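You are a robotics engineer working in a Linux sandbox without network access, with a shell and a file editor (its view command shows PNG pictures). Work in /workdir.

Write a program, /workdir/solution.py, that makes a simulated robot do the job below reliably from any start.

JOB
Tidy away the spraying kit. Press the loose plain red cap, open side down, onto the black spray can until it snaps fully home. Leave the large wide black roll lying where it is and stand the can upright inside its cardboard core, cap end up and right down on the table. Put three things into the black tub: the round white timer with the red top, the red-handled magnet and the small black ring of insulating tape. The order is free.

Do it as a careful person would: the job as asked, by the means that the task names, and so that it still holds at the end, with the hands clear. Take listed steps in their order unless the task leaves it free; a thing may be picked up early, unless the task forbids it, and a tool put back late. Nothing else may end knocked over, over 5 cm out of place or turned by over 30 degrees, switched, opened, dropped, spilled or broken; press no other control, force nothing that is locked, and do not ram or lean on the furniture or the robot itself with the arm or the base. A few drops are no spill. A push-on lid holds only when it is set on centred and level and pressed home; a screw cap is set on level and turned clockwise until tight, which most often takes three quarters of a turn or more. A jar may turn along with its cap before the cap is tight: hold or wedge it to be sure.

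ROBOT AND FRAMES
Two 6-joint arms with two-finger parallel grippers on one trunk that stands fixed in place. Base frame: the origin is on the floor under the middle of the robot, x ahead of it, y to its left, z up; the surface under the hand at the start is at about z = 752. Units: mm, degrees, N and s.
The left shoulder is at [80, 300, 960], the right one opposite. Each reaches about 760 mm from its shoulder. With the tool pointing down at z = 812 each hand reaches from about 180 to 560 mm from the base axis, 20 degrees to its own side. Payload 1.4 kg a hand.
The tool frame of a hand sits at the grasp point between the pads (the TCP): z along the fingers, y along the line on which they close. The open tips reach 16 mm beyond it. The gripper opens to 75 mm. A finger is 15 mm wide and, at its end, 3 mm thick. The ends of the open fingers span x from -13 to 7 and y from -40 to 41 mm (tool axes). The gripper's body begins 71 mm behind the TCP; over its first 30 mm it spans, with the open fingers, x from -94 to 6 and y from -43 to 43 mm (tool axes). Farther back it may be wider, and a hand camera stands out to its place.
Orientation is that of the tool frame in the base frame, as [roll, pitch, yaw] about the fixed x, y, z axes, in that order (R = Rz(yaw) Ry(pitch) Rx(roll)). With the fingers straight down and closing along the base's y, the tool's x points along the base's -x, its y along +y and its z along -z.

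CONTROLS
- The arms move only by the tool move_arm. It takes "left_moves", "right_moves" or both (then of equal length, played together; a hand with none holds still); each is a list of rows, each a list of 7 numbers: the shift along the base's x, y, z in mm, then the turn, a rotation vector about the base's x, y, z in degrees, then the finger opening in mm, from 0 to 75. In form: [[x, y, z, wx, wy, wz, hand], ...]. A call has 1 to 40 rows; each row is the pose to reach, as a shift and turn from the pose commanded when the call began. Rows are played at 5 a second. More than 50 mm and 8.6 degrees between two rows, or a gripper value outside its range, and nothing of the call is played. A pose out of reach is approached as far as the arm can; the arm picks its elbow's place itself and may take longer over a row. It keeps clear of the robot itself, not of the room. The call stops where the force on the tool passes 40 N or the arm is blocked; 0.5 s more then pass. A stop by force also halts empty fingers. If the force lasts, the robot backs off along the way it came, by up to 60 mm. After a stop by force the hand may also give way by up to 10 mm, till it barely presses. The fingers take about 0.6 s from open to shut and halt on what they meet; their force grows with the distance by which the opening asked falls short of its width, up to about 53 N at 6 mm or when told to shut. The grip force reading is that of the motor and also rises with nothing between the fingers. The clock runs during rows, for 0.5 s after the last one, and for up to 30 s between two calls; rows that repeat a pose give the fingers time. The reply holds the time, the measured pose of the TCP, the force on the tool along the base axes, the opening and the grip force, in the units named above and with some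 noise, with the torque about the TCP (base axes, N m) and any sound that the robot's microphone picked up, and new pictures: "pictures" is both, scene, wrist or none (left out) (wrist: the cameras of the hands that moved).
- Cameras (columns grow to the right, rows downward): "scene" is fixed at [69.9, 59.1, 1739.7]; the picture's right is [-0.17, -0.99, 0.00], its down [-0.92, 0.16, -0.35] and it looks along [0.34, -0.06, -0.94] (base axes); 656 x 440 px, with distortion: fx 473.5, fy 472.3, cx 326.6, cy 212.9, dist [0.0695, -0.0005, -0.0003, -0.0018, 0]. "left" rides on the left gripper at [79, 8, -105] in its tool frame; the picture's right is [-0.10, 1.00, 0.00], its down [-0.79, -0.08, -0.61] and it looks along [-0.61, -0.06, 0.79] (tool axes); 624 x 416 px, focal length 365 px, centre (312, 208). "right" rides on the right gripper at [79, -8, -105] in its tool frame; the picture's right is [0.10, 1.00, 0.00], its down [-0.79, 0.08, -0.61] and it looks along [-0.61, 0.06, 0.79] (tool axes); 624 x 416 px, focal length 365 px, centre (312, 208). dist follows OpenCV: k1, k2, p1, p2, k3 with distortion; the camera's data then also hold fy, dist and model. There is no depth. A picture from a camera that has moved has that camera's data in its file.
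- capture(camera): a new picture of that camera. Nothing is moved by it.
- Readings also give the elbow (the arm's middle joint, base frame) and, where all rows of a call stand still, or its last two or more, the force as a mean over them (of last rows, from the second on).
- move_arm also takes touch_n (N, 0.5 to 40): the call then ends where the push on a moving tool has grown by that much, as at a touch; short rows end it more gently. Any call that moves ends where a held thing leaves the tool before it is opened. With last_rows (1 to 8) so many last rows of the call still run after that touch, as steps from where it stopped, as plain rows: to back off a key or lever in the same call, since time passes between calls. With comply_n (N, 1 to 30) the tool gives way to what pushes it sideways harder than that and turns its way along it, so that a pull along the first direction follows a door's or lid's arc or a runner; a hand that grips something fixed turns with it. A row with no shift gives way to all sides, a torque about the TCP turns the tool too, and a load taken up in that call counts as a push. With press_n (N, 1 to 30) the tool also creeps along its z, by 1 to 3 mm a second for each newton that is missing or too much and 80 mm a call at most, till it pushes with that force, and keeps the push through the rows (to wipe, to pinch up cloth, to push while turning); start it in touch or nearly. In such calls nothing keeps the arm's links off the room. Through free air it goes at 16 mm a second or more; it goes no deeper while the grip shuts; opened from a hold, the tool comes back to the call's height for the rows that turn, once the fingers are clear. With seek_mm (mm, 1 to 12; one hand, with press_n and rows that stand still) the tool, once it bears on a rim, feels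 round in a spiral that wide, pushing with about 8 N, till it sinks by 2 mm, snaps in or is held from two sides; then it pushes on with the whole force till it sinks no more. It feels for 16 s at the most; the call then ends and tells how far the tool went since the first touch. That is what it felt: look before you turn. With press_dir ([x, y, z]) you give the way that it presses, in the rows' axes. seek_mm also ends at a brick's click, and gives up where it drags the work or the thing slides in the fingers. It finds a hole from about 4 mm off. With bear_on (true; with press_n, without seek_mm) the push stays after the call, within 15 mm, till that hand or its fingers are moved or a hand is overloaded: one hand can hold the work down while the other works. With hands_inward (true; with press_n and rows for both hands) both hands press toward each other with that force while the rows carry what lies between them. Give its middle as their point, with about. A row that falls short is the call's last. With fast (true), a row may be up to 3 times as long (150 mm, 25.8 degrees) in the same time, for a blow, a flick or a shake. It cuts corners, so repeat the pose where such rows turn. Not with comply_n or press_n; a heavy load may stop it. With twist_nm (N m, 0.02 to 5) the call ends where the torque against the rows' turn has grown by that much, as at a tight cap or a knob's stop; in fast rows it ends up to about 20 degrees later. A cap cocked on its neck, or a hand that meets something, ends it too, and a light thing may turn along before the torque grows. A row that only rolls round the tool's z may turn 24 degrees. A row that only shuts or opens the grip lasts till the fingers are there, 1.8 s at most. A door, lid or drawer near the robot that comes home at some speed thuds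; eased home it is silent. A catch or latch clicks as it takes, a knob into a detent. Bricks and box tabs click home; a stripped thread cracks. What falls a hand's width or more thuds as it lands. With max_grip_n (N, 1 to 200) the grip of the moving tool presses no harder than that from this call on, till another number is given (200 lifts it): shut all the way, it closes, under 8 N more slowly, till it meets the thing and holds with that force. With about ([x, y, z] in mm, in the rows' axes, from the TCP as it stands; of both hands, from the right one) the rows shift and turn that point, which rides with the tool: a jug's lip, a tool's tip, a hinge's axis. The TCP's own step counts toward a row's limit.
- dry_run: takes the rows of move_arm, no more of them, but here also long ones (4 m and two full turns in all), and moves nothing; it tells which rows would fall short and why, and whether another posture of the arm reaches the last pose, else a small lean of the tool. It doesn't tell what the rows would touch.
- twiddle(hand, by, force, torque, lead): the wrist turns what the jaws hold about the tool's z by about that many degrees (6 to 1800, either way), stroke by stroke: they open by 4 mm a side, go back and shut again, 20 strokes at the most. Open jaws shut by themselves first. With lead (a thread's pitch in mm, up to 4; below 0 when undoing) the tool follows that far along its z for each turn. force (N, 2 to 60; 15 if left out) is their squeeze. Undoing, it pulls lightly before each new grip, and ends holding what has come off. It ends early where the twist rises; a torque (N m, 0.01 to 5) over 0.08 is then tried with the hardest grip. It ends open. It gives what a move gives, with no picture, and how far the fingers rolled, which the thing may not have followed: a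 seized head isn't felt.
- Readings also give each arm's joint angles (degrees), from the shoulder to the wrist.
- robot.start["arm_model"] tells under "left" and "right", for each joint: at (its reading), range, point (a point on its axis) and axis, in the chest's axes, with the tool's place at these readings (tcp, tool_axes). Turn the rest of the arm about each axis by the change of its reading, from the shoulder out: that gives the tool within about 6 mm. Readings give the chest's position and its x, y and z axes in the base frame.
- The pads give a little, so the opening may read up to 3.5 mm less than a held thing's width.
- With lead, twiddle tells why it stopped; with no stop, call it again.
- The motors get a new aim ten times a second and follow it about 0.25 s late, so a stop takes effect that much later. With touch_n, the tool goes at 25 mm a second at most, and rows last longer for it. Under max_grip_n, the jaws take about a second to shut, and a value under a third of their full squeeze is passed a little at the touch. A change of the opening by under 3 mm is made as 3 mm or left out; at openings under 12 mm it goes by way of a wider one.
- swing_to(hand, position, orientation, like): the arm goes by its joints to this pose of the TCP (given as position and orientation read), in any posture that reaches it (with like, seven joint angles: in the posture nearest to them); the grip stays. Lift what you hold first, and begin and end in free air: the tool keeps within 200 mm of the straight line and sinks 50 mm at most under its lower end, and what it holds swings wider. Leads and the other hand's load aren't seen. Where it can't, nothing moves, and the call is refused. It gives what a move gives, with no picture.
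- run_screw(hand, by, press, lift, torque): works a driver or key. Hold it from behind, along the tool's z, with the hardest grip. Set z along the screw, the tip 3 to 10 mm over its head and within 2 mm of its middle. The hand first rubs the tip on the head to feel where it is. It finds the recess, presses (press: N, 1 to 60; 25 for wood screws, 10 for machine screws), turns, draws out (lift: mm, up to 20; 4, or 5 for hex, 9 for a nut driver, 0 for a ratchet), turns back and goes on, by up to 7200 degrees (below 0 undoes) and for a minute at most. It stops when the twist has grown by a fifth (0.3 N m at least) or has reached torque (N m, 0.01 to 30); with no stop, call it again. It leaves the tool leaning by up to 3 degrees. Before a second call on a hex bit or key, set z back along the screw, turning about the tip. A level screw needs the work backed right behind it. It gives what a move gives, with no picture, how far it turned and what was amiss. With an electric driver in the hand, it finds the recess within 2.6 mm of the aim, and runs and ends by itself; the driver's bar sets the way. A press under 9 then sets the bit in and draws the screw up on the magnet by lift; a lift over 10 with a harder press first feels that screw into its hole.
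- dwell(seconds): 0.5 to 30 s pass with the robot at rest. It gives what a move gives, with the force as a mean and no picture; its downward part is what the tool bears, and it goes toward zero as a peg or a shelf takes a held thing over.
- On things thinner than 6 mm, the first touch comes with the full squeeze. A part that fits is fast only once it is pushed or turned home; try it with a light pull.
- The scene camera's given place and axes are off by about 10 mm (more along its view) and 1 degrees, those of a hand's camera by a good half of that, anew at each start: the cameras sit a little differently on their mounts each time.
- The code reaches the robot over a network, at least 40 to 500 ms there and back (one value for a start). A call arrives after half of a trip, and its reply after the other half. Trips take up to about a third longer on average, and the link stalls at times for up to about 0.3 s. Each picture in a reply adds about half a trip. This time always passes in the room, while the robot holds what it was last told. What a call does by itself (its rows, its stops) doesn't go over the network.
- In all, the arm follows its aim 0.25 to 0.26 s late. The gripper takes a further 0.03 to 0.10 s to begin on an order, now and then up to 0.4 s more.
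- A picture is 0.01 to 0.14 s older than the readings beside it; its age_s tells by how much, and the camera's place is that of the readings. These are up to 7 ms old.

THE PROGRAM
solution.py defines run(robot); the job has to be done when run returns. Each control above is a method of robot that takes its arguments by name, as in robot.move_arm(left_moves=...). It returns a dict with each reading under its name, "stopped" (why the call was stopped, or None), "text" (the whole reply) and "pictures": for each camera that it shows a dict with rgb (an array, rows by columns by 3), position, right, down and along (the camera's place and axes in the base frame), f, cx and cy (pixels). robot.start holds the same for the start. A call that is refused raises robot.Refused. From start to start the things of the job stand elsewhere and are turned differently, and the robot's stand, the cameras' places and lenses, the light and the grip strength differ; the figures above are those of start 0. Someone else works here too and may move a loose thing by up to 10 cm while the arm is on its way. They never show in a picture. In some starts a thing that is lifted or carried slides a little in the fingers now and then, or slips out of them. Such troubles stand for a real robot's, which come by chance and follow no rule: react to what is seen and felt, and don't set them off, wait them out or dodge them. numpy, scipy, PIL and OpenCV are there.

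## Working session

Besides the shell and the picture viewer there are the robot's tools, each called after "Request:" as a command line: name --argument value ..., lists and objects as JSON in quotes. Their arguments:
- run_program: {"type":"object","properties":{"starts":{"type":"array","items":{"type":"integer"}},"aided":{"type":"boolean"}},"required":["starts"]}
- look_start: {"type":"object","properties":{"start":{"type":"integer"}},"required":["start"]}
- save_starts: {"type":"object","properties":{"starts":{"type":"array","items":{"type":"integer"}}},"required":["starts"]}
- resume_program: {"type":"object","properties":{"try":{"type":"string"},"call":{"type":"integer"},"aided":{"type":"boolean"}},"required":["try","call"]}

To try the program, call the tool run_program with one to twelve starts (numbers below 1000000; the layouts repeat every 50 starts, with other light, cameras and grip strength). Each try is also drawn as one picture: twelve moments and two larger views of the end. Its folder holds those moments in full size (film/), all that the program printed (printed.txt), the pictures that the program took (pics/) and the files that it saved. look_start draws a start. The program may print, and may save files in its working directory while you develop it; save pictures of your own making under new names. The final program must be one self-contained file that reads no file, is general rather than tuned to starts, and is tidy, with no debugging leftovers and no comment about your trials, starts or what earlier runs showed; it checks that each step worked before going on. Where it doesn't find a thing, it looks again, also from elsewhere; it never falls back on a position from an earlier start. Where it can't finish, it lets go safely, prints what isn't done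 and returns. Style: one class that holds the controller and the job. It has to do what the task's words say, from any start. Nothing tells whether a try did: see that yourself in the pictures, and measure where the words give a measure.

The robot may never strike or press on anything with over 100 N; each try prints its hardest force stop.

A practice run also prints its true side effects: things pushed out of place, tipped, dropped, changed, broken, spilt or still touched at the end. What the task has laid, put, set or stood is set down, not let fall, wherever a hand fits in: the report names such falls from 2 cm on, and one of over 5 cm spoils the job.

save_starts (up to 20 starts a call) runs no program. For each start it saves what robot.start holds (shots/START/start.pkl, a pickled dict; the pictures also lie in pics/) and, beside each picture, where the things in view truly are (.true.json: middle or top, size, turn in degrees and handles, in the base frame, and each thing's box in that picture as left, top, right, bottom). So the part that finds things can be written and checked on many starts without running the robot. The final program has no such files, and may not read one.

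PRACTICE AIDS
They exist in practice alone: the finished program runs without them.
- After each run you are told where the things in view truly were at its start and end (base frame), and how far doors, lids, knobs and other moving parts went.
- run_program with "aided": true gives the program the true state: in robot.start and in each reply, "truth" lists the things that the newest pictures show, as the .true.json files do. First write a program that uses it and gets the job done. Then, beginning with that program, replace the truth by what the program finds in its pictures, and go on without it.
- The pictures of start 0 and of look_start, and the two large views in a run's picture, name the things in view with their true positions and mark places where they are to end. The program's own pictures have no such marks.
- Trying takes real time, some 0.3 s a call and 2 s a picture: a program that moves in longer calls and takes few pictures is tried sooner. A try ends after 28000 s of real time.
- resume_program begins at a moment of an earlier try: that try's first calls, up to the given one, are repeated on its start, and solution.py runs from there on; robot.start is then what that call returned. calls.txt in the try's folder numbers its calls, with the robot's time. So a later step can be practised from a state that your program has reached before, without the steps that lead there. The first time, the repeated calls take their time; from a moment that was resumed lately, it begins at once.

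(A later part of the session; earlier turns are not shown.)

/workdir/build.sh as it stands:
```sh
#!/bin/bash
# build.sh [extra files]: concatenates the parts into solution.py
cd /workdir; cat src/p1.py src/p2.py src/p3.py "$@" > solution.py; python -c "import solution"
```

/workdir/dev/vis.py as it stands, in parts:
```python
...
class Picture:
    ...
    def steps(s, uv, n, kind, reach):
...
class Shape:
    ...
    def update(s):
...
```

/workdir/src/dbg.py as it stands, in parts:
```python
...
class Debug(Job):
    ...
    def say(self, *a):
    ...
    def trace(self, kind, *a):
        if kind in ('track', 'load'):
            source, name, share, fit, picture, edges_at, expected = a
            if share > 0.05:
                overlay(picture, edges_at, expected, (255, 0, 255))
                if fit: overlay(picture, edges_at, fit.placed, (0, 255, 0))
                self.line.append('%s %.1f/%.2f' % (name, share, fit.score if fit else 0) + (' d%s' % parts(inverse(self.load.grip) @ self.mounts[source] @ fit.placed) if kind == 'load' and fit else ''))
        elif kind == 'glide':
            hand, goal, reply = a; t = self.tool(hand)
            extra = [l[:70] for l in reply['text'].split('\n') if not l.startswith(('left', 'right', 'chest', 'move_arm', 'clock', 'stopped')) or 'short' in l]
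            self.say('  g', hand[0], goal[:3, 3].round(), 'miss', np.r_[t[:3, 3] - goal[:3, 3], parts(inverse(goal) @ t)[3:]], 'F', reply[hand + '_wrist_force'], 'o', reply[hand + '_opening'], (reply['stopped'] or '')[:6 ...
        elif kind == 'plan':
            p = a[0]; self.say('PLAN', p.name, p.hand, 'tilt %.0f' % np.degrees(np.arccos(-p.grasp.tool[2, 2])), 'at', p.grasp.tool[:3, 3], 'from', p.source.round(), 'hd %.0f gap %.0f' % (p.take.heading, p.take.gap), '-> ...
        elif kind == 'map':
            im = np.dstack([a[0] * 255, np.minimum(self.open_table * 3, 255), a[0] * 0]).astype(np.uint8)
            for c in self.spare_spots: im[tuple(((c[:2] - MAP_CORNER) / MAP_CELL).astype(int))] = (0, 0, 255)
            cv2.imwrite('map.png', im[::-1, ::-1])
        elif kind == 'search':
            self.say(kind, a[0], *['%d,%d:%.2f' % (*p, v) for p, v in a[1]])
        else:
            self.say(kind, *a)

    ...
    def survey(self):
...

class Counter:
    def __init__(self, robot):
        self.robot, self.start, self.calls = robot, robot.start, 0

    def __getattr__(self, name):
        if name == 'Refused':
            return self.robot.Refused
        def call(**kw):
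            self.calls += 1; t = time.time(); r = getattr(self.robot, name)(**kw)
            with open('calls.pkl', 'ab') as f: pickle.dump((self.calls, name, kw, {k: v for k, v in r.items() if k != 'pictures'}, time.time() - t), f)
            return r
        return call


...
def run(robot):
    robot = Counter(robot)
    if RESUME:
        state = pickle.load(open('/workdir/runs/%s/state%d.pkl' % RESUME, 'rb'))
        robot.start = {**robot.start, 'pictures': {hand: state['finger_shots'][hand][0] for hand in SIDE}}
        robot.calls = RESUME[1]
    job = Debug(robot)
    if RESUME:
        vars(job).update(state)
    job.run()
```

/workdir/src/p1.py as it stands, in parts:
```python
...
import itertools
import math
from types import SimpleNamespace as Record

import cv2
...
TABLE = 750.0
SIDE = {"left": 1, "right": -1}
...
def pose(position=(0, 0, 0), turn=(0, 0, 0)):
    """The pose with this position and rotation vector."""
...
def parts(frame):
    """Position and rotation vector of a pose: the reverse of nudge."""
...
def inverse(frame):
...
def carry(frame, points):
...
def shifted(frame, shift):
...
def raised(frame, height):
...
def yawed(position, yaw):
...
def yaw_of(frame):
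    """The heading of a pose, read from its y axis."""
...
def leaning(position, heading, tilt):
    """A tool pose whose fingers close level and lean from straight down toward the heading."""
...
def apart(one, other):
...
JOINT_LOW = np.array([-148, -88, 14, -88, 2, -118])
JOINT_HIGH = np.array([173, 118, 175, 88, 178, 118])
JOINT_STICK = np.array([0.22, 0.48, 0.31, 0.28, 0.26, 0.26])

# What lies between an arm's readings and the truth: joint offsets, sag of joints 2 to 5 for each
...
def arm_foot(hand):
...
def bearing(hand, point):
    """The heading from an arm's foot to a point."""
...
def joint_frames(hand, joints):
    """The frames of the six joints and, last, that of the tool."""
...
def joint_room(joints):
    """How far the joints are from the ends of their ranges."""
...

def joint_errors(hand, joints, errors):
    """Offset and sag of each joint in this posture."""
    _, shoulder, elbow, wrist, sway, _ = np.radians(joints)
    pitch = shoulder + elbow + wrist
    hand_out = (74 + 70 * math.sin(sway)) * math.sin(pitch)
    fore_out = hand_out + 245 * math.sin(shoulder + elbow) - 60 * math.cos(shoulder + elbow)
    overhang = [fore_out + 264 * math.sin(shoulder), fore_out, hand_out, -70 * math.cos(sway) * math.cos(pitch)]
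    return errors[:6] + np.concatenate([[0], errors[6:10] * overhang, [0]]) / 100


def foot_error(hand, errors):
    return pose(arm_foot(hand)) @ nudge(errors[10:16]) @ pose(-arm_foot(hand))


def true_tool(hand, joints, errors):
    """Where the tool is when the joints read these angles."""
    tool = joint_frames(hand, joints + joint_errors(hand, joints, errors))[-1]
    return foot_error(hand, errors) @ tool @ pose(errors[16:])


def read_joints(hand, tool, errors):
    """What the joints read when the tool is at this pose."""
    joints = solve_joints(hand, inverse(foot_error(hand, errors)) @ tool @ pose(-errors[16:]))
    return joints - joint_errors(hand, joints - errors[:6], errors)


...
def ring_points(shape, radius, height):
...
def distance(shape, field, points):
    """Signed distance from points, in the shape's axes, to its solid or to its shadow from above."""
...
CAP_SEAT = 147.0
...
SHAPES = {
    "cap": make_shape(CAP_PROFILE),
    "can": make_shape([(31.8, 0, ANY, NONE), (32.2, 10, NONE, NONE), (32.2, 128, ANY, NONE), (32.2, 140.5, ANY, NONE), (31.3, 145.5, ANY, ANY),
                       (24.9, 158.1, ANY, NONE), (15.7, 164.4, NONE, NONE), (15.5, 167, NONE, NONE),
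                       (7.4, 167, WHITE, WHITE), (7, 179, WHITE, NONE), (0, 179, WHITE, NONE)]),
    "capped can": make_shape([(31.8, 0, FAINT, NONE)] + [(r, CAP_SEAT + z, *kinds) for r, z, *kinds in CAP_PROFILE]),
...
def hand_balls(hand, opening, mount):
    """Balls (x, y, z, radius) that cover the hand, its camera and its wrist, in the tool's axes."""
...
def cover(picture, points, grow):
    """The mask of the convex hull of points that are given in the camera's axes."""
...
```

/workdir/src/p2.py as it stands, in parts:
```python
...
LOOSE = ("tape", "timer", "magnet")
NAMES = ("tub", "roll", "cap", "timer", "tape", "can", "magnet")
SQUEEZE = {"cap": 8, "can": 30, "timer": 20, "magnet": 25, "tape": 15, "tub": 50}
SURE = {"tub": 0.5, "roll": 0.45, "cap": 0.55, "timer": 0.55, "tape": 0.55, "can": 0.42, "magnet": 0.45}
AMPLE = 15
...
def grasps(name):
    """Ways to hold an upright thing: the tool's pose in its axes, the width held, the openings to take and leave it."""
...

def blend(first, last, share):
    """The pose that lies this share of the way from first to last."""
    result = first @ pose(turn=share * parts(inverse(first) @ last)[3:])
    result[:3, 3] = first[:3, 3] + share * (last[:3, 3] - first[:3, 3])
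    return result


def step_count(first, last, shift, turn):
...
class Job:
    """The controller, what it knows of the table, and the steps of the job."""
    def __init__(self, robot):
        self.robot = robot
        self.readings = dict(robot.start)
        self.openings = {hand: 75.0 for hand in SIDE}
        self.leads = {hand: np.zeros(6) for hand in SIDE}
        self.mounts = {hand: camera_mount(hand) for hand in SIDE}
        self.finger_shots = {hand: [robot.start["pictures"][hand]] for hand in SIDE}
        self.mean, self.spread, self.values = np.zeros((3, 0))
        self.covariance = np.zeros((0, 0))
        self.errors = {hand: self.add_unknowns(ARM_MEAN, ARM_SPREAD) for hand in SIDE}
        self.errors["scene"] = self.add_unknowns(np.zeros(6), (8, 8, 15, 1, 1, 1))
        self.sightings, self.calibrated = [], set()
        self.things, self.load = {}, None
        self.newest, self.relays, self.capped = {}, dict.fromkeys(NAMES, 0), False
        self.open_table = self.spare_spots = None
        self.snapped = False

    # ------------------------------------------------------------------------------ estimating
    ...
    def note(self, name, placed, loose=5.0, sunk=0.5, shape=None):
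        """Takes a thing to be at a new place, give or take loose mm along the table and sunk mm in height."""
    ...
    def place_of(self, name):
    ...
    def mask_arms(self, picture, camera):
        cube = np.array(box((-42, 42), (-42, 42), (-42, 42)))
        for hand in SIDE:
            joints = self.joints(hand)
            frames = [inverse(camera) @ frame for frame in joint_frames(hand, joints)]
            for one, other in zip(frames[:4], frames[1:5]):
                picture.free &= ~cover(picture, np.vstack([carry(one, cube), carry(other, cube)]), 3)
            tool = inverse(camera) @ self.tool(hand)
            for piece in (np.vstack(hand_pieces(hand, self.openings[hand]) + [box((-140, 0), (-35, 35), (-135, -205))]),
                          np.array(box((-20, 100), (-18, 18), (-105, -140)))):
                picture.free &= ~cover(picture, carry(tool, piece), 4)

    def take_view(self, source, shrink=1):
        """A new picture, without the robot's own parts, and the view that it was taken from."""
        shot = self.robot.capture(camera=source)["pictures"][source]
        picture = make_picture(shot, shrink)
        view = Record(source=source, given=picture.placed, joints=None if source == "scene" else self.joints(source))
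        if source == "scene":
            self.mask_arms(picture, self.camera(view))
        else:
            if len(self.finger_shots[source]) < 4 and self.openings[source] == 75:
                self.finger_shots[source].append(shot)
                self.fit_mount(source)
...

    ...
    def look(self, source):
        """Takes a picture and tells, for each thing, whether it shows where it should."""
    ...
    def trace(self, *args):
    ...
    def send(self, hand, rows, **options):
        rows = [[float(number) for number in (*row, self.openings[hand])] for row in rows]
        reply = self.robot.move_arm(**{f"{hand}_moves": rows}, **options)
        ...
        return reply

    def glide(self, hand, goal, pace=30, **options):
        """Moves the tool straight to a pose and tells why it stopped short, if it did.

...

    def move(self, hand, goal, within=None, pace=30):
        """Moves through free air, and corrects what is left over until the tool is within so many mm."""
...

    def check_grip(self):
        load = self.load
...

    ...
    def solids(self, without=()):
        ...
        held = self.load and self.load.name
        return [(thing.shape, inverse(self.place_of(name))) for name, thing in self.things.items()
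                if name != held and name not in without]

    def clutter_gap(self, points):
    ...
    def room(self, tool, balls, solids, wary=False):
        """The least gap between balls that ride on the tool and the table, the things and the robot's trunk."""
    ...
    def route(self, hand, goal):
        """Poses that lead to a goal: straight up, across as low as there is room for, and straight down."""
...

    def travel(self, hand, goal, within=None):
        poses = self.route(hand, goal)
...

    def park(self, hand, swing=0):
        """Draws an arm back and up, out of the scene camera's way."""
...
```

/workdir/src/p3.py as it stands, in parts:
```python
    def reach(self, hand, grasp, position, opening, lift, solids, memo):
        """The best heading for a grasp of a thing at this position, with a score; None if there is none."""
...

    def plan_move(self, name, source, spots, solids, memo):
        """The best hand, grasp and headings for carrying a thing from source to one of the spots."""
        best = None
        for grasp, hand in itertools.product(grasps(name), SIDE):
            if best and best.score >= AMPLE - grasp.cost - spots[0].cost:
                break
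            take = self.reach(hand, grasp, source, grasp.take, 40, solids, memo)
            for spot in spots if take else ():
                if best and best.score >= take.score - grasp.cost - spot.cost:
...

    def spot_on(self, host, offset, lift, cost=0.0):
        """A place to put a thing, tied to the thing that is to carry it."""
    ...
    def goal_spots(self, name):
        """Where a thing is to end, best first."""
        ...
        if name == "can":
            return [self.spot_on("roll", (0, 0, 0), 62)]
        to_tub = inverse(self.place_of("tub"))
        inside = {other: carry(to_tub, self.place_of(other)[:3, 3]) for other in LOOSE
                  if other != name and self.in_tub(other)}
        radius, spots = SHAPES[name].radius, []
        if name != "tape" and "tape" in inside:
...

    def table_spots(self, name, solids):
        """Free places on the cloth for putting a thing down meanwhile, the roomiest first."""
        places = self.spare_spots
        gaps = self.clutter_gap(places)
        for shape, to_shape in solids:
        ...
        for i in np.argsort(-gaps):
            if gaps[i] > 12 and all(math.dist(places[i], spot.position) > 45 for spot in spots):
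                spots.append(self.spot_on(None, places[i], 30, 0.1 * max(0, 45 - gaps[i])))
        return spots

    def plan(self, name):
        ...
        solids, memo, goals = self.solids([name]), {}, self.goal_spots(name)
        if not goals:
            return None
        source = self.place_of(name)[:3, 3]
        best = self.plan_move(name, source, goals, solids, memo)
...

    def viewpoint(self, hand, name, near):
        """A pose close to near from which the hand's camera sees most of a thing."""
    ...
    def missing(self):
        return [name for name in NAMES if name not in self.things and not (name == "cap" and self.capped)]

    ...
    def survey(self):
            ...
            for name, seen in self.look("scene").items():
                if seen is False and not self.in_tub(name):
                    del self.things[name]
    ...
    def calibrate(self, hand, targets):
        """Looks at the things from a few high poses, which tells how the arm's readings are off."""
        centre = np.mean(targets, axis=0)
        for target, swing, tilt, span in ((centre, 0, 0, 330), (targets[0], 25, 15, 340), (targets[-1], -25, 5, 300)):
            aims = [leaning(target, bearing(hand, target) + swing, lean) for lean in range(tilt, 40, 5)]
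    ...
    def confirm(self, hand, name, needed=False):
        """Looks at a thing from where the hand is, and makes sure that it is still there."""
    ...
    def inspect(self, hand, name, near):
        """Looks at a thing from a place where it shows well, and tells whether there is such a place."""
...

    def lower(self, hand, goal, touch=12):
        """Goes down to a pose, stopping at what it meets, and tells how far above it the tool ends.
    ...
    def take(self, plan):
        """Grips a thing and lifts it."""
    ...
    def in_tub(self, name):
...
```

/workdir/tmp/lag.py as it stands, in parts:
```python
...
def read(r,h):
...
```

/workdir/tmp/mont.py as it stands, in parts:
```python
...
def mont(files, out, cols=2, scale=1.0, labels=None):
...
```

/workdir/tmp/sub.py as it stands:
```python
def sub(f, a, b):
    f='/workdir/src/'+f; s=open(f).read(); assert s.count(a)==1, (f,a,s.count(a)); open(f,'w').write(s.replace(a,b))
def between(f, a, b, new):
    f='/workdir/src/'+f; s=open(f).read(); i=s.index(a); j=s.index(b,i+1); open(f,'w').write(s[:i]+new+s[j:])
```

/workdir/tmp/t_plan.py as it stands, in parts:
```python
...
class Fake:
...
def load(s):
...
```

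```bash
cd /workdir && cat > tmp/top.py <<'EOF'
import sys; sys.path.insert(0,'/workdir/tmp')
from t_plan import *
from mont import mont
def state(s):
    r=Fake(); r.start=pickle.load(open(f'/workdir/shots/{s}/start.pkl','rb')); J=Debug(r); vars(J).update(pickle.load(open(f'/workdir/tmp/states/{s}.pkl','rb'))); return J
COL={'tub':(0,0,0),'roll':(90,90,90),'cap':(0,0,255),'timer':(0,140,255),'tape':(200,0,0),'can':(0,150,0),'magnet':(255,0,255)}
def px(p): return np.round(np.stack([(520-np.asarray(p)[...,1])*0.35,(950-np.asarray(p)[...,0])*0.35],-1)).astype(np.int32)
def top(J,extra=()):
    u,v=np.meshgrid(np.arange(364),np.arange(322)); P=np.stack([950-v/0.35,520-u/0.35,0*u],-1).reshape(-1,3)
    g=J.clutter_gap(P).reshape(322,364); im=np.where(g[...,None]<3,np.uint8([190,170,150]),np.uint8([255,255,255])).astype(np.uint8).copy()
    for p in J.spare_spots: im[tuple(px(p)[::-1].clip(0,321))]=(0,200,0)
    for h in SIDE:
        for r in (8,610): cv2.circle(im,tuple(px(arm_foot(h)).tolist()),int(r*0.35),(200,200,0),1)
    for n,t in J.things.items():
        pts=carry(J.place_of(n),ring_points(t.shape,t.shape.radius,0)); cv2.polylines(im,[cv2.convexHull(px(pts))],True,COL[n],2)
    for pts,c in extra:
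        for p in px(pts): cv2.circle(im,tuple(p.tolist()),0,c,1)
    return im
if __name__=='__main__':
    S=eval(sys.argv[1]); mont([top(state(s)) for s in S],'/workdir/tmp/m.png',4,1,[str(s) for s in S])
EOF
cd tmp && python top.py "[1,6,4,32,35,30,34,36,23,37,33,18]"
```

```text
(no output)
```

View /workdir/tmp/m.png

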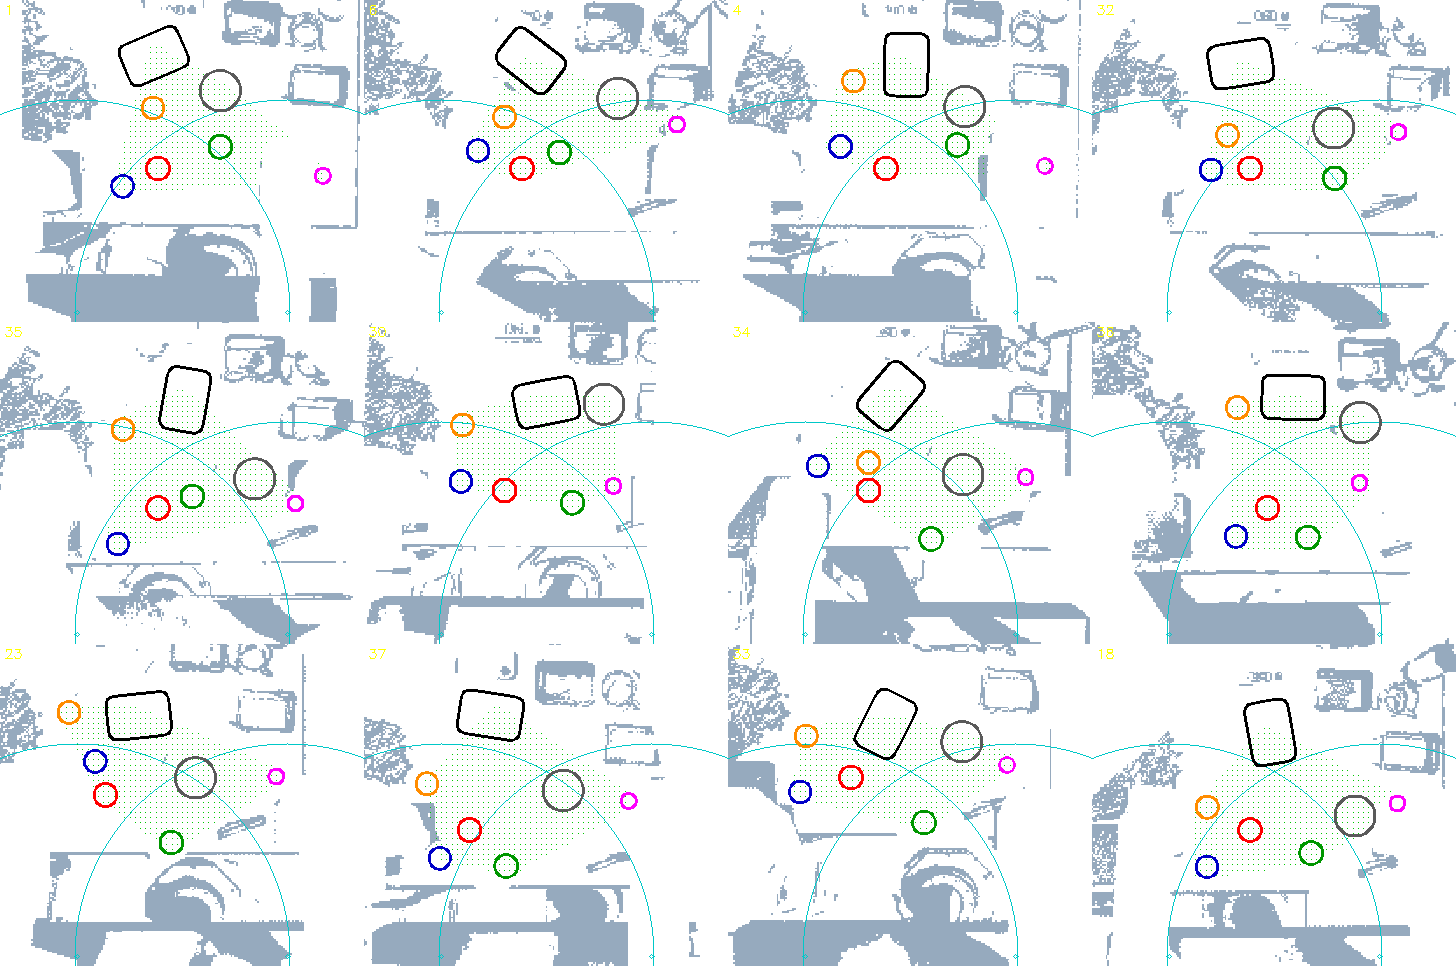

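```bash
cd /workdir && python - <<'EOF'
import sys; sys.path.insert(0,'/workdir/tmp')
from sub import *
# ---- p1: friction model
sub('p1.py','JOINT_STICK = np.array([0.22, 0.48, 0.31, 0.28, 0.26, 0.26])\n','')
between('p1.py','def joint_errors(','def foot_error','''def overhangs(joints):
    """How far the arm's weight hangs out from joints 2 to 5, in units of 100 mm."""
    _, shoulder, elbow, wrist, sway, _ = np.radians(joints)
    pitch = shoulder + elbow + wrist
    hand_out = (74 + 70 * math.sin(sway)) * math.sin(pitch)
    fore_out = hand_out + 245 * math.sin(shoulder + elbow) - 60 * math.cos(shoulder + elbow)
    return np.array([fore_out + 264 * math.sin(shoulder), fore_out, hand_out, -70 * math.cos(sway) * math.cos(pitch)]) / 100


def joint_errors(joints, errors):
    """Offset and sag of each joint in this posture."""
    return errors[:6] + np.concatenate([[0], errors[6:10] * overhangs(joints), [0]])


def joint_stick(joints):
    """How far friction holds each joint back from its aim."""
    return np.array([0.22, *np.maximum(0.15 * overhangs(joints)[:2], 0.3), 0.27, 0.25, 0.25])


''')
sub('p1.py','joints + joint_errors(hand, joints, errors)','joints + joint_errors(joints, errors)')
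sub('p1.py','joint_errors(hand, joints - errors[:6], errors)','joint_errors(joints - errors[:6], errors)')
# ---- p2
sub('p2.py','"tub": 50}','"tub": 25}')
sub('p2.py','''def blend(first''','''def pinches():
    """Ways to hold the tub by its rim, with the fingers along the wall and sloping as it does."""
    tub, found = SHAPES["tub"], []
    for place, normal in zip(ring_points(tub, 19.6, tub.height - 5), tub.normals):
        corner = np.abs(normal).min() > 0.01
        for side, tilt in itertools.product((-1, 1), range(20, 75, 5)):
            tip_depth = 16 * math.cos(math.radians(tilt)) + 6 * math.sin(math.radians(tilt))
            wall = yawed(place, math.degrees(math.atan2(normal[1], normal[0])) - 90 * side) @ pose(turn=(-8 * side, 0, 0))
            found.append(Record(tool=wall @ leaning((-4, 0, tip_depth - 10), 0, tilt), width=7, take=28, leave=28,
                                cost=0.06 * tilt + 2 * corner))
    return found


def blend(first''')
sub('p2.py','''        self.things, self.load = {}, None
        self.newest, self.relays, self.capped = {}, dict.fromkeys(NAMES, 0), False
        self.open_table = self.spare_spots = None
        self.snapped = False
''','''        self.things, self.stowed, self.newest = {}, {}, {}
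        self.load = self.active = self.tub_home = self.open_table = self.spare_spots = None
        self.relays, self.mishaps = Counter(), Counter()
        self.capped = self.snapped = False
''')
sub('p1.py','import math\n','import math\nfrom collections import Counter\n')
sub('p2.py','if len(self.finger_shots[source]) < 4 and self.openings[source] == 75:','if len(self.finger_shots[source]) < 4 and self.readings[f"{source}_opening"] > 74.6:')
sub('p2.py','''            tool = inverse(camera) @ self.tool(hand)
''','''            tool = inverse(camera) @ self.tool(hand)
            if self.load and self.load.hand == hand:
                picture.free &= ~cover(picture, carry(tool @ self.load.grip, self.things[self.load.name].shape.skin), 4)
''')
between('p2.py','    def glide(','    def check_grip','''    def glide(self, hand, goal, pace=30):
        """Moves the tool straight to a pose.

        A joint sticks until its aim is some way ahead, so each one is led on the side that it moves to.
        """
        start = self.tool(hand)
        count = step_count(start, goal, pace / 1.5, pace / 9) + 1
        shares = np.arange(1, count + 1) / count
        postures = [self.posture(hand, blend(start, goal, share)) for share in shares ** 2 * (3 - 2 * shares)]
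        for first in range(0, count, 40):
            joints, lead = self.joints(hand), self.leads[hand]
            origin, rows = joint_frames(hand, joints + joint_stick(joints) * lead)[-1], []
            for posture in postures[first:first + 40]:
                posture = np.clip(posture, JOINT_LOW + 1, JOINT_HIGH - 1)
                joints, lead = posture, np.clip(lead + (posture - joints) / 0.15, -1, 1)
                aim = joint_frames(hand, joints + joint_stick(joints) * lead)[-1]
                rows.append([*(aim[:3, 3] - origin[:3, 3]), *parts(aim @ inverse(origin))[3:]])
            reply = self.send(hand, rows)
            self.leads[hand] = lead * (not reply["stopped"])
            self.trace("glide", hand, goal, reply)
            self.check_grip()
            if reply["stopped"]:
                raise RuntimeError(f"the {hand} hand was {reply['stopped']}")

    def miss(self, hand, goal, rise=0.5):
        """How far the tool, or the foot of what it holds, is from a goal. Height counts by the share rise."""
        tool, point = self.tool(hand), self.load.grip[:3, 3] if self.load and self.load.name != "tub" else np.zeros(3)
        shift, turn = carry(goal, point) - carry(tool, point), parts(inverse(tool) @ goal)[3:]
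        return np.linalg.norm([*shift * (1, 1, rise), *turn * (0.7, 0.7, 0.3)])

    def settle(self, hand, goal, within):
        """Corrects what is left over from a move."""
        for _ in range(6):
            miss = self.miss(hand, goal)
            if miss < within:
                break
            self.glide(hand, blend(self.tool(hand), goal, 0.75 if miss < 5 else 1), pace=15)

    def lower(self, hand, goal, within=2.5):
        """Goes down to a pose in steps, short ones while off the line, and tells how far above it the tool ends."""
        patience = 8
        for _ in range(25):
            above, off = self.tool(hand)[2, 3] - goal[2, 3], self.miss(hand, goal, rise=0) > within
            if above < 1.5:
                break
            patience -= off
            self.glide(hand, raised(goal, max(0, above - (3 if off and patience > 0 else 16))), pace=25)
            if self.readings[f"{hand}_wrist_force"][2] > 6 or self.miss(hand, goal, rise=0) > 11:
                break
        return self.tool(hand)[2, 3] - goal[2, 3]

    def lift(self, hand, height):
        """Goes straight up, the first part in short steps."""
        start = self.tool(hand)
        for step in [step for step in (8, 22) if step < height - 5] + [height]:
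            self.glide(hand, raised(start, step), pace=25)

    def set_fingers(self, hand, opening, force=200):
        if opening != self.openings[hand] or not opening:
            self.openings[hand] = opening
            self.send(hand, np.zeros((2 if opening else 4, 6)), max_grip_n=force)

''')
sub('p2.py','''        return [(thing.shape, inverse(self.place_of(name))) for name, thing in self.things.items()
                if name != held and name not in without]
''','''        solids = [(thing.shape, inverse(self.place_of(name))) for name, thing in self.things.items()
                  if name != held and name not in without]
        if "tub" in self.things and held != "tub" and "tub" not in without:
            solids += [(thing.shape, inverse(self.place_of("tub") @ thing.base)) for thing in self.stowed.values()]
        return solids
''')
between('p2.py','    def travel(','    def park','''    def travel(self, hand, goal):
        poses = self.route(hand, goal)
        if not poses:
            raise RuntimeError(f"the {hand} hand finds no free way")
        for frame in poses:
            self.glide(hand, frame, pace=36)

''')
sub('p2.py','''        rows = [[float(number)''','''        self.active = hand
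        rows = [[float(number)''')

# ---- p3
sub('p3.py','def plan_move(self, name, source, spots, solids, memo):\n        """The best hand, grasp and headings for carrying a thing from source to one of the spots."""\n        best = None\n        for grasp, hand in itertools.product(grasps(name), SIDE):',
 'def plan_move(self, name, source, spots, solids, memo):\n        """The best hand, grasp and headings for carrying a thing from source, or from nowhere, to one of the spots."""\n        best = None\n        ways = [(self.load.grasp, self.load.hand)] if self.load else itertools.product(grasps(name), SIDE)\n        for grasp, hand in ways if spots else ():')
sub('p3.py','''            take = self.reach(hand, grasp, source, grasp.take, 40, solids, memo)
''','''            take = Record(score=AMPLE) if source is None else self.reach(hand, grasp, source, grasp.take, 40, solids, memo)
''')
sub('p3.py','''        to_tub = inverse(self.place_of("tub"))
        inside = {other: carry(to_tub, self.place_of(other)[:3, 3]) for other in LOOSE
                  if other != name and self.in_tub(other)}
''','''        inside = {other: thing.base[:3, 3] for other, thing in self.stowed.items()}
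''')
sub('p3.py','return [self.spot_on("roll", (0, 0, 0), 62)]','return [self.spot_on("roll", (0, 0, 0), 75)]')
sub('p3.py','''        """Free places on the cloth for putting a thing down meanwhile, the roomiest first."""
        places = self.spare_spots
        gaps = self.clutter_gap(places)''','''        """Free places on the cloth for putting a thing down meanwhile, the roomiest first."""
        places = self.spare_spots
        gaps = self.clutter_gap(places)''')
sub('p3.py','def table_spots(self, name, solids):','def table_spots(self, name, solids, lane=None):')
sub('p3.py','''            if gaps[i] > 12 and all(math.dist(places[i], spot.position) > 45 for spot in spots):
''','''            if (gaps[i] > 12 and all(math.dist(places[i], spot.position) > 45 for spot in spots)
                    and (lane is None or self.lane_gap(lane, name, pose(places[i])) > 30)):
''')
sub('p3.py','''        if not goals:
            return None
''','''        if not self.plan_move(name, None, goals, solids, memo):
            return None
''')
sub('p3.py','''    def viewpoint(''','''    def lane_gap(self, lane, name, placed):
        """The gap between a thing and the balls that the tub and the hand sweep in a slide."""
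        shape = self.things[name].shape
        return (distance(shape, shape.shadow, carry(inverse(placed), lane[:, :3])) - lane[:, 3]).min()

    def plan_slide(self, ends, movable):
        """The best hand, pinch and end, of these ends, for sliding the tub, and the movable things in its way."""
        tub, solids, fixed = self.place_of("tub"), self.solids(movable), self.solids([*movable, "tub"])
        skin = np.column_stack([SHAPES["tub"].skin, np.zeros(len(SHAPES["tub"].skin))])
        plans = []
        for hand in SIDE:
            balls, options = hand_balls(hand, 28, self.mounts[hand]), []
            reached = [end for end in [tub, *ends] if math.dist(end[:2, 3], arm_foot(hand)[:2]) < 830]
            if len(reached) < 2 or reached[0] is not tub:
                continue
            farthest = max(reached, key=lambda end: math.dist(end[:3, 3], arm_foot(hand)))
            for pinch in pinches():
                ease = joint_room(self.posture(hand, farthest @ pinch.tool))
                gap = ease > 10 and self.room(tub @ pinch.tool, balls, solids)
                if gap > 3:
                    options.append((min(gap, 8) - pinch.cost - 0.25 * max(0, 35 - ease), pinch))
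            chosen = []
            for score, pinch in sorted(options, key=lambda option: -option[0]):
                if len(chosen) < 8 and all(apart(pinch.tool, other.tool) > 15 for other in chosen):
                    chosen.append(pinch)
                    swept = np.vstack([skin, np.column_stack([carry(pinch.tool, balls[:, :3]), balls[:, 3]])])
                    plans += [self.judge_slide(hand, pinch, end, swept, fixed, movable, score) for end in reached[1:]]
        return sorted(filter(None, plans), key=lambda plan: -plan.score)

    def judge_slide(self, hand, pinch, end, swept, fixed, movable, score):
        """Rates one way of sliding the tub; None if it is out of reach or something is in the way for good."""
        tub = self.place_of("tub")
        frames = [blend(tub, end, share) for share in np.linspace(0, 1, step_count(tub, end, 20, 5) + 1)]
        if min(joint_room(self.posture(hand, frame @ pinch.tool)) for frame in frames) < 8:
            return None
        gaps = []
        for frame in frames:
            points = carry(frame, swept[:, :3])
            gaps.append([(self.clutter_gap(points) - swept[:, 3]).min() + 8]
                        + [(distance(shape, shape.shadow, carry(to_shape, points)) - swept[:, 3]).min()
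                           for shape, to_shape in fixed])
        gaps = np.array(gaps)
        squeeze = (np.minimum(np.minimum(gaps[0], gaps[-1] if self.stowed else AMPLE), AMPLE) - gaps.min(0)).max()
        if squeeze > 7:
            return None
        lane = np.vstack([np.column_stack([carry(frame, swept[:, :3]), swept[:, 3]]) for frame in frames])
        blockers = [name for name in movable if self.lane_gap(lane, name, self.place_of(name)) < AMPLE]
        return Record(name="tub", hand=hand, grasp=pinch, end=end, lane=lane, blockers=blockers,
                      score=score - 0.5 * squeeze - 2 * len(blockers) - apart(tub, end) / 25)

    def plan_fetch(self):
        """A slide that brings the tub near enough for a hand to reach its floor."""
        tub, ends = self.place_of("tub"), []
        for hand, swing, span in itertools.product(SIDE, range(-12, 13, 2), (600, 570)):
            heading = yawed((*arm_foot(hand)[:2], TABLE), bearing(hand, tub[:3, 3]) + swing)
            ends.append(shifted(tub, carry(heading, np.array([span, 0, 0])) - tub[:3, 3]))
        shortest = min(apart(tub, end) for end in ends)
        ends = [end for end in ends if apart(tub, end) < shortest + 60]
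        movable = [name for name in (*LOOSE, "cap", "can") if name in self.things and not self.is_done(name)]
        return next(iter(self.plan_slide(ends, movable)), None)

    def plan_return(self):
        """A slide that takes the tub back to where it stood, or nearly."""
        tub, home = self.place_of("tub"), self.tub_home
        movable = [name for name in (*LOOSE, "cap", "can") if name in self.things and not self.is_done(name)]
        for short in (12, 24, 36):
            plans = self.plan_slide([shifted(home, (tub - home)[:3, 3] * short / apart(tub, home))], movable)
            if plans and (plans[0].score > -10 or short == 36):
                return plans[0]
        return None

    def plan_clearing(self, slide):
        """A move that takes a thing out of the way of a slide."""
        for name in slide.blockers:
            solids, source = self.solids([name]), self.place_of(name)[:3, 3]
            spots = self.table_spots(name, solids, slide.lane)
            if name == "can" and self.snapped and self.lane_gap(slide.lane, name, self.place_of("roll")) > AMPLE:
                spots = self.goal_spots(name) + [Record(**{**vars(spot), "cost": spot.cost + 6}) for spot in spots]
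            plan = self.plan_move(name, source, spots, solids, {})
            if plan:
                return plan
        return None

    def viewpoint(''')
sub('p3.py','''if name not in self.things and not (name == "cap" and self.capped)]''','''if name not in {**self.things, **self.stowed} and not (name == "cap" and self.capped)]''')
sub('p3.py','if seen is False and not self.in_tub(name):','if seen is False:')
s=open('/workdir/src/p3.py').read()
i=s.index('    def lower(')
s=s[:i]+'''    def grip(self, hand, name, grasp, held):
        """Closes the fingers on a thing. held() gives the thing's pose, turned as the grasp needs it."""
        lift = self.things[name].shape.height - grasp.tool[2, 3] + 42
        self.travel(hand, raised(held() @ grasp.tool, lift))
        self.confirm(hand, name, needed=True)
        self.set_fingers(hand, grasp.take)
        self.settle(hand, raised(held() @ grasp.tool, lift), 4)
        if self.lower(hand, raised(held() @ grasp.tool, 2)) > 7:
            raise RuntimeError(f"the {hand} hand met something on its way down to the {name}")
        self.confirm(hand, name)
        self.settle(hand, held() @ grasp.tool, 2.2)
        self.set_fingers(hand, 0, SQUEEZE[name])
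        width = self.readings[f"{hand}_opening"]
        if not -6 < width - grasp.width < 7:
            raise RuntimeError(f"the fingers closed to {width:.0f} mm on the {name}")
        grip = inverse(self.tool(hand)) @ held()
        grip[1, 3] = inverse(grasp.tool)[1, 3]
        self.load = Record(hand=hand, name=name, grasp=grasp, grip=grip, width=width)

    def let_go(self, placed, lift, loose=3):
        """Opens the fingers, takes the thing to stand there, and lifts them clear."""
        load, self.load = self.load, None
        self.note(load.name, placed, loose, sunk=0.5 if placed[2, 3] < TABLE + 1 else 3)
        self.set_fingers(load.hand, load.grasp.leave)
        clear = placed[2, 3] + self.things[load.name].shape.height + 35 - self.tool(load.hand)[2, 3]
        self.lift(load.hand, max(clear, lift))
        self.set_fingers(load.hand, 75)

    def carry_out(self, plan):
        """Takes a thing, unless it is held already, and sets it down at its spot."""
        self.trace("plan", plan)
        hand, name, spot = plan.hand, plan.name, plan.spot
        self.relays[name] += spot.host is None
        if not self.load:
            self.grip(hand, name, plan.grasp, lambda: yawed(self.place_of(name)[:3, 3], plan.take.heading))
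            self.glide(hand, raised(self.tool(hand), 25), pace=15)

        def meant():
            return yawed(carry(self.place_of(spot.host), spot.offset) if spot.host else spot.position, plan.leave.heading)

        def goal(height=0):
            return raised(meant(), height) @ inverse(self.load.grip)

        seen = spot.host and self.inspect(hand, spot.host, goal(spot.lift))
        self.travel(hand, goal(spot.lift))
        if spot.host:
            self.confirm(hand, spot.host, needed=not seen)
        else:
            self.look(hand)
        self.settle(hand, goal(spot.lift), 4)
        balls, solids = hand_balls(hand, plan.grasp.leave, self.mounts[hand]), self.solids()
        short = next((short for short in (-1, 2, 5, 8) if self.room(goal(short), balls, solids) > 2), 10)
        short = 3 if spot.host == "can" else short
        if self.lower(hand, goal(short), within=2 if spot.host in ("can", "roll") else 3) + short > 14:
            raise RuntimeError(f"the {name} met something on its way down")
        if spot.host == "can":
            self.set_fingers(hand, 0, 20)
            self.press(hand, (12, 18, 24))
        self.let_go(shifted(meant(), (self.place_of(name) - meant())[:3, 3] * (1, 1, 0)), spot.lift)
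        self.look(hand)
        if spot.host == "tub":
            self.stow(name)
        if spot.host == "can":
            self.capped = True
            del self.things["cap"]
            self.note("can", self.place_of("can"), loose=3, shape=SHAPES["capped can"])

    def stow(self, name):
        """From now on a thing goes with the tub."""
        base = inverse(self.place_of("tub")) @ self.place_of(name)
        self.stowed[name] = Record(shape=self.things.pop(name).shape, base=base)

    def press(self, hand, forces):
        """Presses down harder and harder until the cap is heard to snap."""
        for force in forces:
            if not self.snapped:
                reply = self.send(hand, np.zeros((8, 6)), press_n=force, press_dir=[0, 0, -1])
                self.trace("glide", hand, self.tool(hand), reply)

    def push_cap(self):
        """Presses the cap home from above with the shut fingers."""
        self.mishaps["cap"] += 1
        grasp = Record(tool=leaning((-1, 0, CAP_SEAT + 51 + 17), 0, 12))
        solids, position = self.solids(["can"]), self.place_of("can")[:3, 3]
        ways = [(self.reach(hand, grasp, position, 24, 30, solids, {}), hand) for hand in SIDE]
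        ways = [(way.score + 5 * (hand in self.calibrated), way.heading, hand) for way, hand in ways if way]
        if not ways:
            raise RuntimeError("no hand can press on the cap")
        _, heading, hand = max(ways)
        self.calibrate(hand, [position])
        self.travel(hand, raised(yawed(position, heading) @ grasp.tool, 35))
        self.confirm(hand, "can", needed=True)
        self.set_fingers(hand, 24)
        self.lower(hand, raised(yawed(self.place_of("can")[:3, 3], heading) @ grasp.tool, 4))
        self.press(hand, (15, 23, 30))
        self.lift(hand, 40)
        self.set_fingers(hand, 75)

    def slide(self, plan):
        """Slides the tub by its rim."""
        self.trace("slide", plan)
        hand, pinch = plan.hand, plan.grasp
        if self.tub_home is None:
            self.tub_home = self.place_of("tub")
        self.grip(hand, "tub", pinch, lambda: self.place_of("tub"))
        start, end = self.tool(hand), raised(plan.end @ inverse(self.load.grip), 2)
        for share in np.linspace(0, 1, step_count(start, end, 20, 5) + 1)[1:]:
            self.glide(hand, blend(start, end, share), pace=12)
        self.settle(hand, end, 4)
        self.put_tub_down()
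        self.confirm(hand, "tub")

    def put_tub_down(self):
        placed = self.place_of("tub")
        self.let_go(yawed((*placed[:2, 3], TABLE), yaw_of(placed)), 40, loose=6)

    # ------------------------------------------------------------------------------------- job

    def is_done(self, name):
        if name == "cap":
            return self.capped and self.snapped
        if name == "can":
            return self.capped and {"can", "roll"} <= set(self.things) and apart(*map(self.place_of, ("can", "roll"))) < 12
        if name == "tub":
            return self.tub_home is None or name in self.things and apart(self.place_of(name), self.tub_home) < 42
        return name in self.stowed

    def plan_for(self, name):
        """The next move toward getting a thing where it is to end; None if there is none."""
        if name == "tub":
            slide = self.plan_return()
        else:
            plan = self.plan(name)
            if name not in LOOSE or plan and (plan.spot.host is None or plan.leave.gap > 6.5):
                return plan
            slide = self.plan_fetch() if min(apart(self.place_of("tub"), pose((*arm_foot(hand)[:2], TABLE))) for hand in SIDE) > 615 else None
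            if not slide:
                return plan
        return slide and (self.plan_clearing(slide) if slide.blockers else slide)

    def next_step(self):
        """Does one move of the job. False if there is none that can be done."""
        if self.load:
            name, solids = self.load.name, self.solids()
            ready = self.mishaps[name] % 4 != 3 and HOSTS[name] in self.things and (name != "can" or self.snapped)
            plan = ready and self.plan_move(name, None, self.goal_spots(name), solids, {})
            plan = plan or self.plan_move(name, None, self.table_spots(name, solids), solids, {})
            if plan:
                self.carry_out(plan)
            return bool(plan)
        if self.capped and not self.snapped and self.mishaps["cap"] < 6 and "can" in self.things:
            self.push_cap()
            return True
        for name, host in HOSTS.items():
            if self.is_done(name) or not {name, host} <= set(self.things) or name == "can" and not self.snapped:
                continue
            plan = self.mishaps[name] < 8 and self.plan_for(name)
            if not plan:
                continue
            self.working_on = plan.name
            if plan.hand not in self.calibrated:
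                self.calibrate(plan.hand, [self.place_of(plan.name)[:3, 3], self.place_of(host)[:3, 3]])
                hand, plan = plan.hand, self.plan_for(name)
                if not plan or plan.hand != hand:
                    return True
            if plan.name == "tub":
                self.slide(plan)
            else:
                self.carry_out(plan)
            return True
        return False

    def back_off(self):
        """After a mishap, lets go of what isn't properly held and lifts the hand clear."""
        hand = self.active
        if self.load and self.load.name == "tub":
            self.put_tub_down()
        elif not self.load and self.openings[hand] == 0:
            self.set_fingers(hand, min(75, self.readings[f"{hand}_opening"] + 14))
        for height in (90, 60, 30):
            if joint_room(self.posture(hand, raised(self.tool(hand), height))) > 1:
                self.lift(hand, height)
                break
        if not self.load:
            self.set_fingers(hand, 75)

    def run(self):
        troubled = False
        for _ in range(40):
            try:
                if troubled:
                    self.back_off()
                troubled = False
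                self.survey()
                if not self.next_step():
                    break
            except (RuntimeError, self.robot.Refused) as trouble:
                print(f"{trouble}; looking again")
                self.trace("TROUBLE", trouble)
                self.mishaps[self.working_on] += 1
                troubled = True
        print("not done:", [name for name in HOSTS if not self.is_done(name)])


def run(robot):
    Job(robot).run()
'''
open('/workdir/src/p3.py','w').write(s)
sub('p2.py','SQUEEZE = ','HOSTS = {"cap": "can", "tape": "tub", "timer": "tub", "magnet": "tub", "tub": "tub", "can": "roll"}\nSQUEEZE = ')
sub('p2.py','self.load = self.active = self.tub_home','self.load = self.active = self.working_on = self.tub_home')
sub('p3.py','''        centre = np.mean(targets, axis=0)
''','''        if hand in self.calibrated:
            return
        centre = np.mean(targets, axis=0)
''')
sub('dbg.py','''class Counter:''','''class Counted:''')
sub('dbg.py','''robot = Counter(robot)''','''robot = Counted(robot)''')
sub('dbg.py',"""'from', p.source.round(), 'hd %.0f gap %.0f' % (p.take.heading, p.take.gap),""","""'w', p.grasp.width, *([] if p.source is None else ['from', p.source.round(), 'hd %.0f gap %.0f' % (p.take.heading, p.take.gap)]),""")
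sub('dbg.py',"""        elif kind == 'map':""","""        elif kind == 'slide':
            p = a[0]; self.say('SLIDE', p.hand, 'tilt %.0f' % np.degrees(np.arccos(-p.grasp.tool[2, 2])), 'at', p.grasp.tool[:3, 3], 'from', self.place_of('tub')[:2, 3], 'to', p.end[:2, 3], 'score %.1f' % p.score)
        elif kind == 'map':""")
EOF
./build.sh src/dbg.py
cat > tmp/t_flow.py <<'EOF'
"""Kinematic dry flow of the whole job on cached layouts."""
import sys; sys.path.insert(0,'/workdir/tmp')
from top import *
def flow(s):
    r=Fake(); r.start=pickle.load(open(f'/workdir/shots/{s}/start.pkl','rb')); J=Debug(r); st=pickle.load(open(f'/workdir/tmp/states/{s}.pkl','rb'))
    for k in ('mean','spread','values','covariance','things','open_table','spare_spots','calibrated'): setattr(J,k,st[k])
    out=[]; t0=time.time(); lanes=[]; tl=lambda p:np.degrees(np.arccos(-p.grasp.tool[2,2])); im=None
    def carry_out(p):
        out.append('%s%s %s%.0f %.0f'%(p.name[:3],'' if p.spot.host else '~',p.hand[0],tl(p),p.score)); J.relays[p.name]+=p.spot.host is None
        J.note(p.name,pose(p.spot.position))
        if p.spot.host=='tub': J.stow(p.name)
        if p.spot.host=='can': del J.things['cap']; J.capped=J.snapped=True; J.note('can',J.place_of('can'),shape=SHAPES['capped can'])
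    def slide(p):
        if J.tub_home is None: J.tub_home=J.place_of('tub')
        ease=min(joint_room(J.posture(p.hand,f@p.grasp.tool)) for f in (p.end,J.place_of('tub')))
        out.append('SLIDE %s%.0f%s %.0fmm e%.0f %.0f'%(p.hand[0],tl(p),'c'*(p.grasp.cost>0.06*tl(p)+1),apart(p.end,J.place_of('tub')),ease,p.score)); lanes.append(top(J,[(p.lane[:,:3],(0,180,180))]))
        J.note('tub',p.end)
    J.carry_out=carry_out; J.slide=slide
    for _ in range(14):
        if not J.next_step(): break
    print(s,', '.join(out),'LEFT' ,[n for n in HOSTS if not J.is_done(n) and n in J.things],'%.0fs'%(time.time()-t0),flush=True)
    if lanes: cv2.imwrite(f'lane{s}.png',lanes[0])
for s in eval(sys.argv[1]): flow(s)
EOF
cd tmp; export OPENBLAS_NUM_THREADS=1; (timeout 560 python t_flow.py "[1,4,35,34,23,33,26,7,11,20,25,22]" > a.txt 2>&1 &  timeout 560 python t_flow.py "[6,32,30,36,37,18,39,19,3,14,9,29]" > b.txt 2>&1; wait); cat a.txt b.txt
```

```text
Traceback (most recent call last):
  File "/workdir/tmp/t_flow.py", line 23, in <module>
    for s in eval(sys.argv[1]): flow(s)
                                ~~~~^^^
  File "/workdir/tmp/t_flow.py", line 20, in flow
    if not J.next_step(): break
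           ~~~~~~~~~~~^^
  File "/workdir/solution.py", line 1491, in next_step
    self.slide(plan)
    ~~~~~~~~~~^^^^^^
  File "/workdir/tmp/t_flow.py", line 16, in slide
    out.append('SLIDE %s%.0f%s %.0fmm e%.0f %.0f'%(p.hand[0],tl(p),'c'*(p.grasp.cost>0.06*tl(p)+1),apart(p.end,J.place_of('tub')),ease,p.score)); lanes.append(top(J,[(p.lane[:,:3],(0,180,180))]))
                                                                   ~~~^^~~~~~~~~~~~~~~~~~~~~~~~~~~
TypeError: can't multiply sequence by non-int of type 'numpy.bool'
Traceback (most recent call last):
  File "/workdir/tmp/t_flow.py", line 23, in <module>
    for s in eval(sys.argv[1]): flow(s)
                                ~~~~^^^
  File "/workdir/tmp/t_flow.py", line 20, in flow
    if not J.next_step(): break
           ~~~~~~~~~~~^^
  File "/workdir/solution.py", line 1491, in next_step
    self.slide(plan)
    ~~~~~~~~~~^^^^^^
  File "/workdir/tmp/t_flow.py", line 16, in slide
    out.append('SLIDE %s%.0f%s %.0fmm e%.0f %.0f'%(p.hand[0],tl(p),'c'*(p.grasp.cost>0.06*tl(p)+1),apart(p.end,J.place_of('tub')),ease,p.score)); lanes.append(top(J,[(p.lane[:,:3],(0,180,180))]))
                                                                   ~~~^^~~~~~~~~~~~~~~~~~~~~~~~~~~
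TypeError: can't multiply sequence by non-int of type 'numpy.bool'
```

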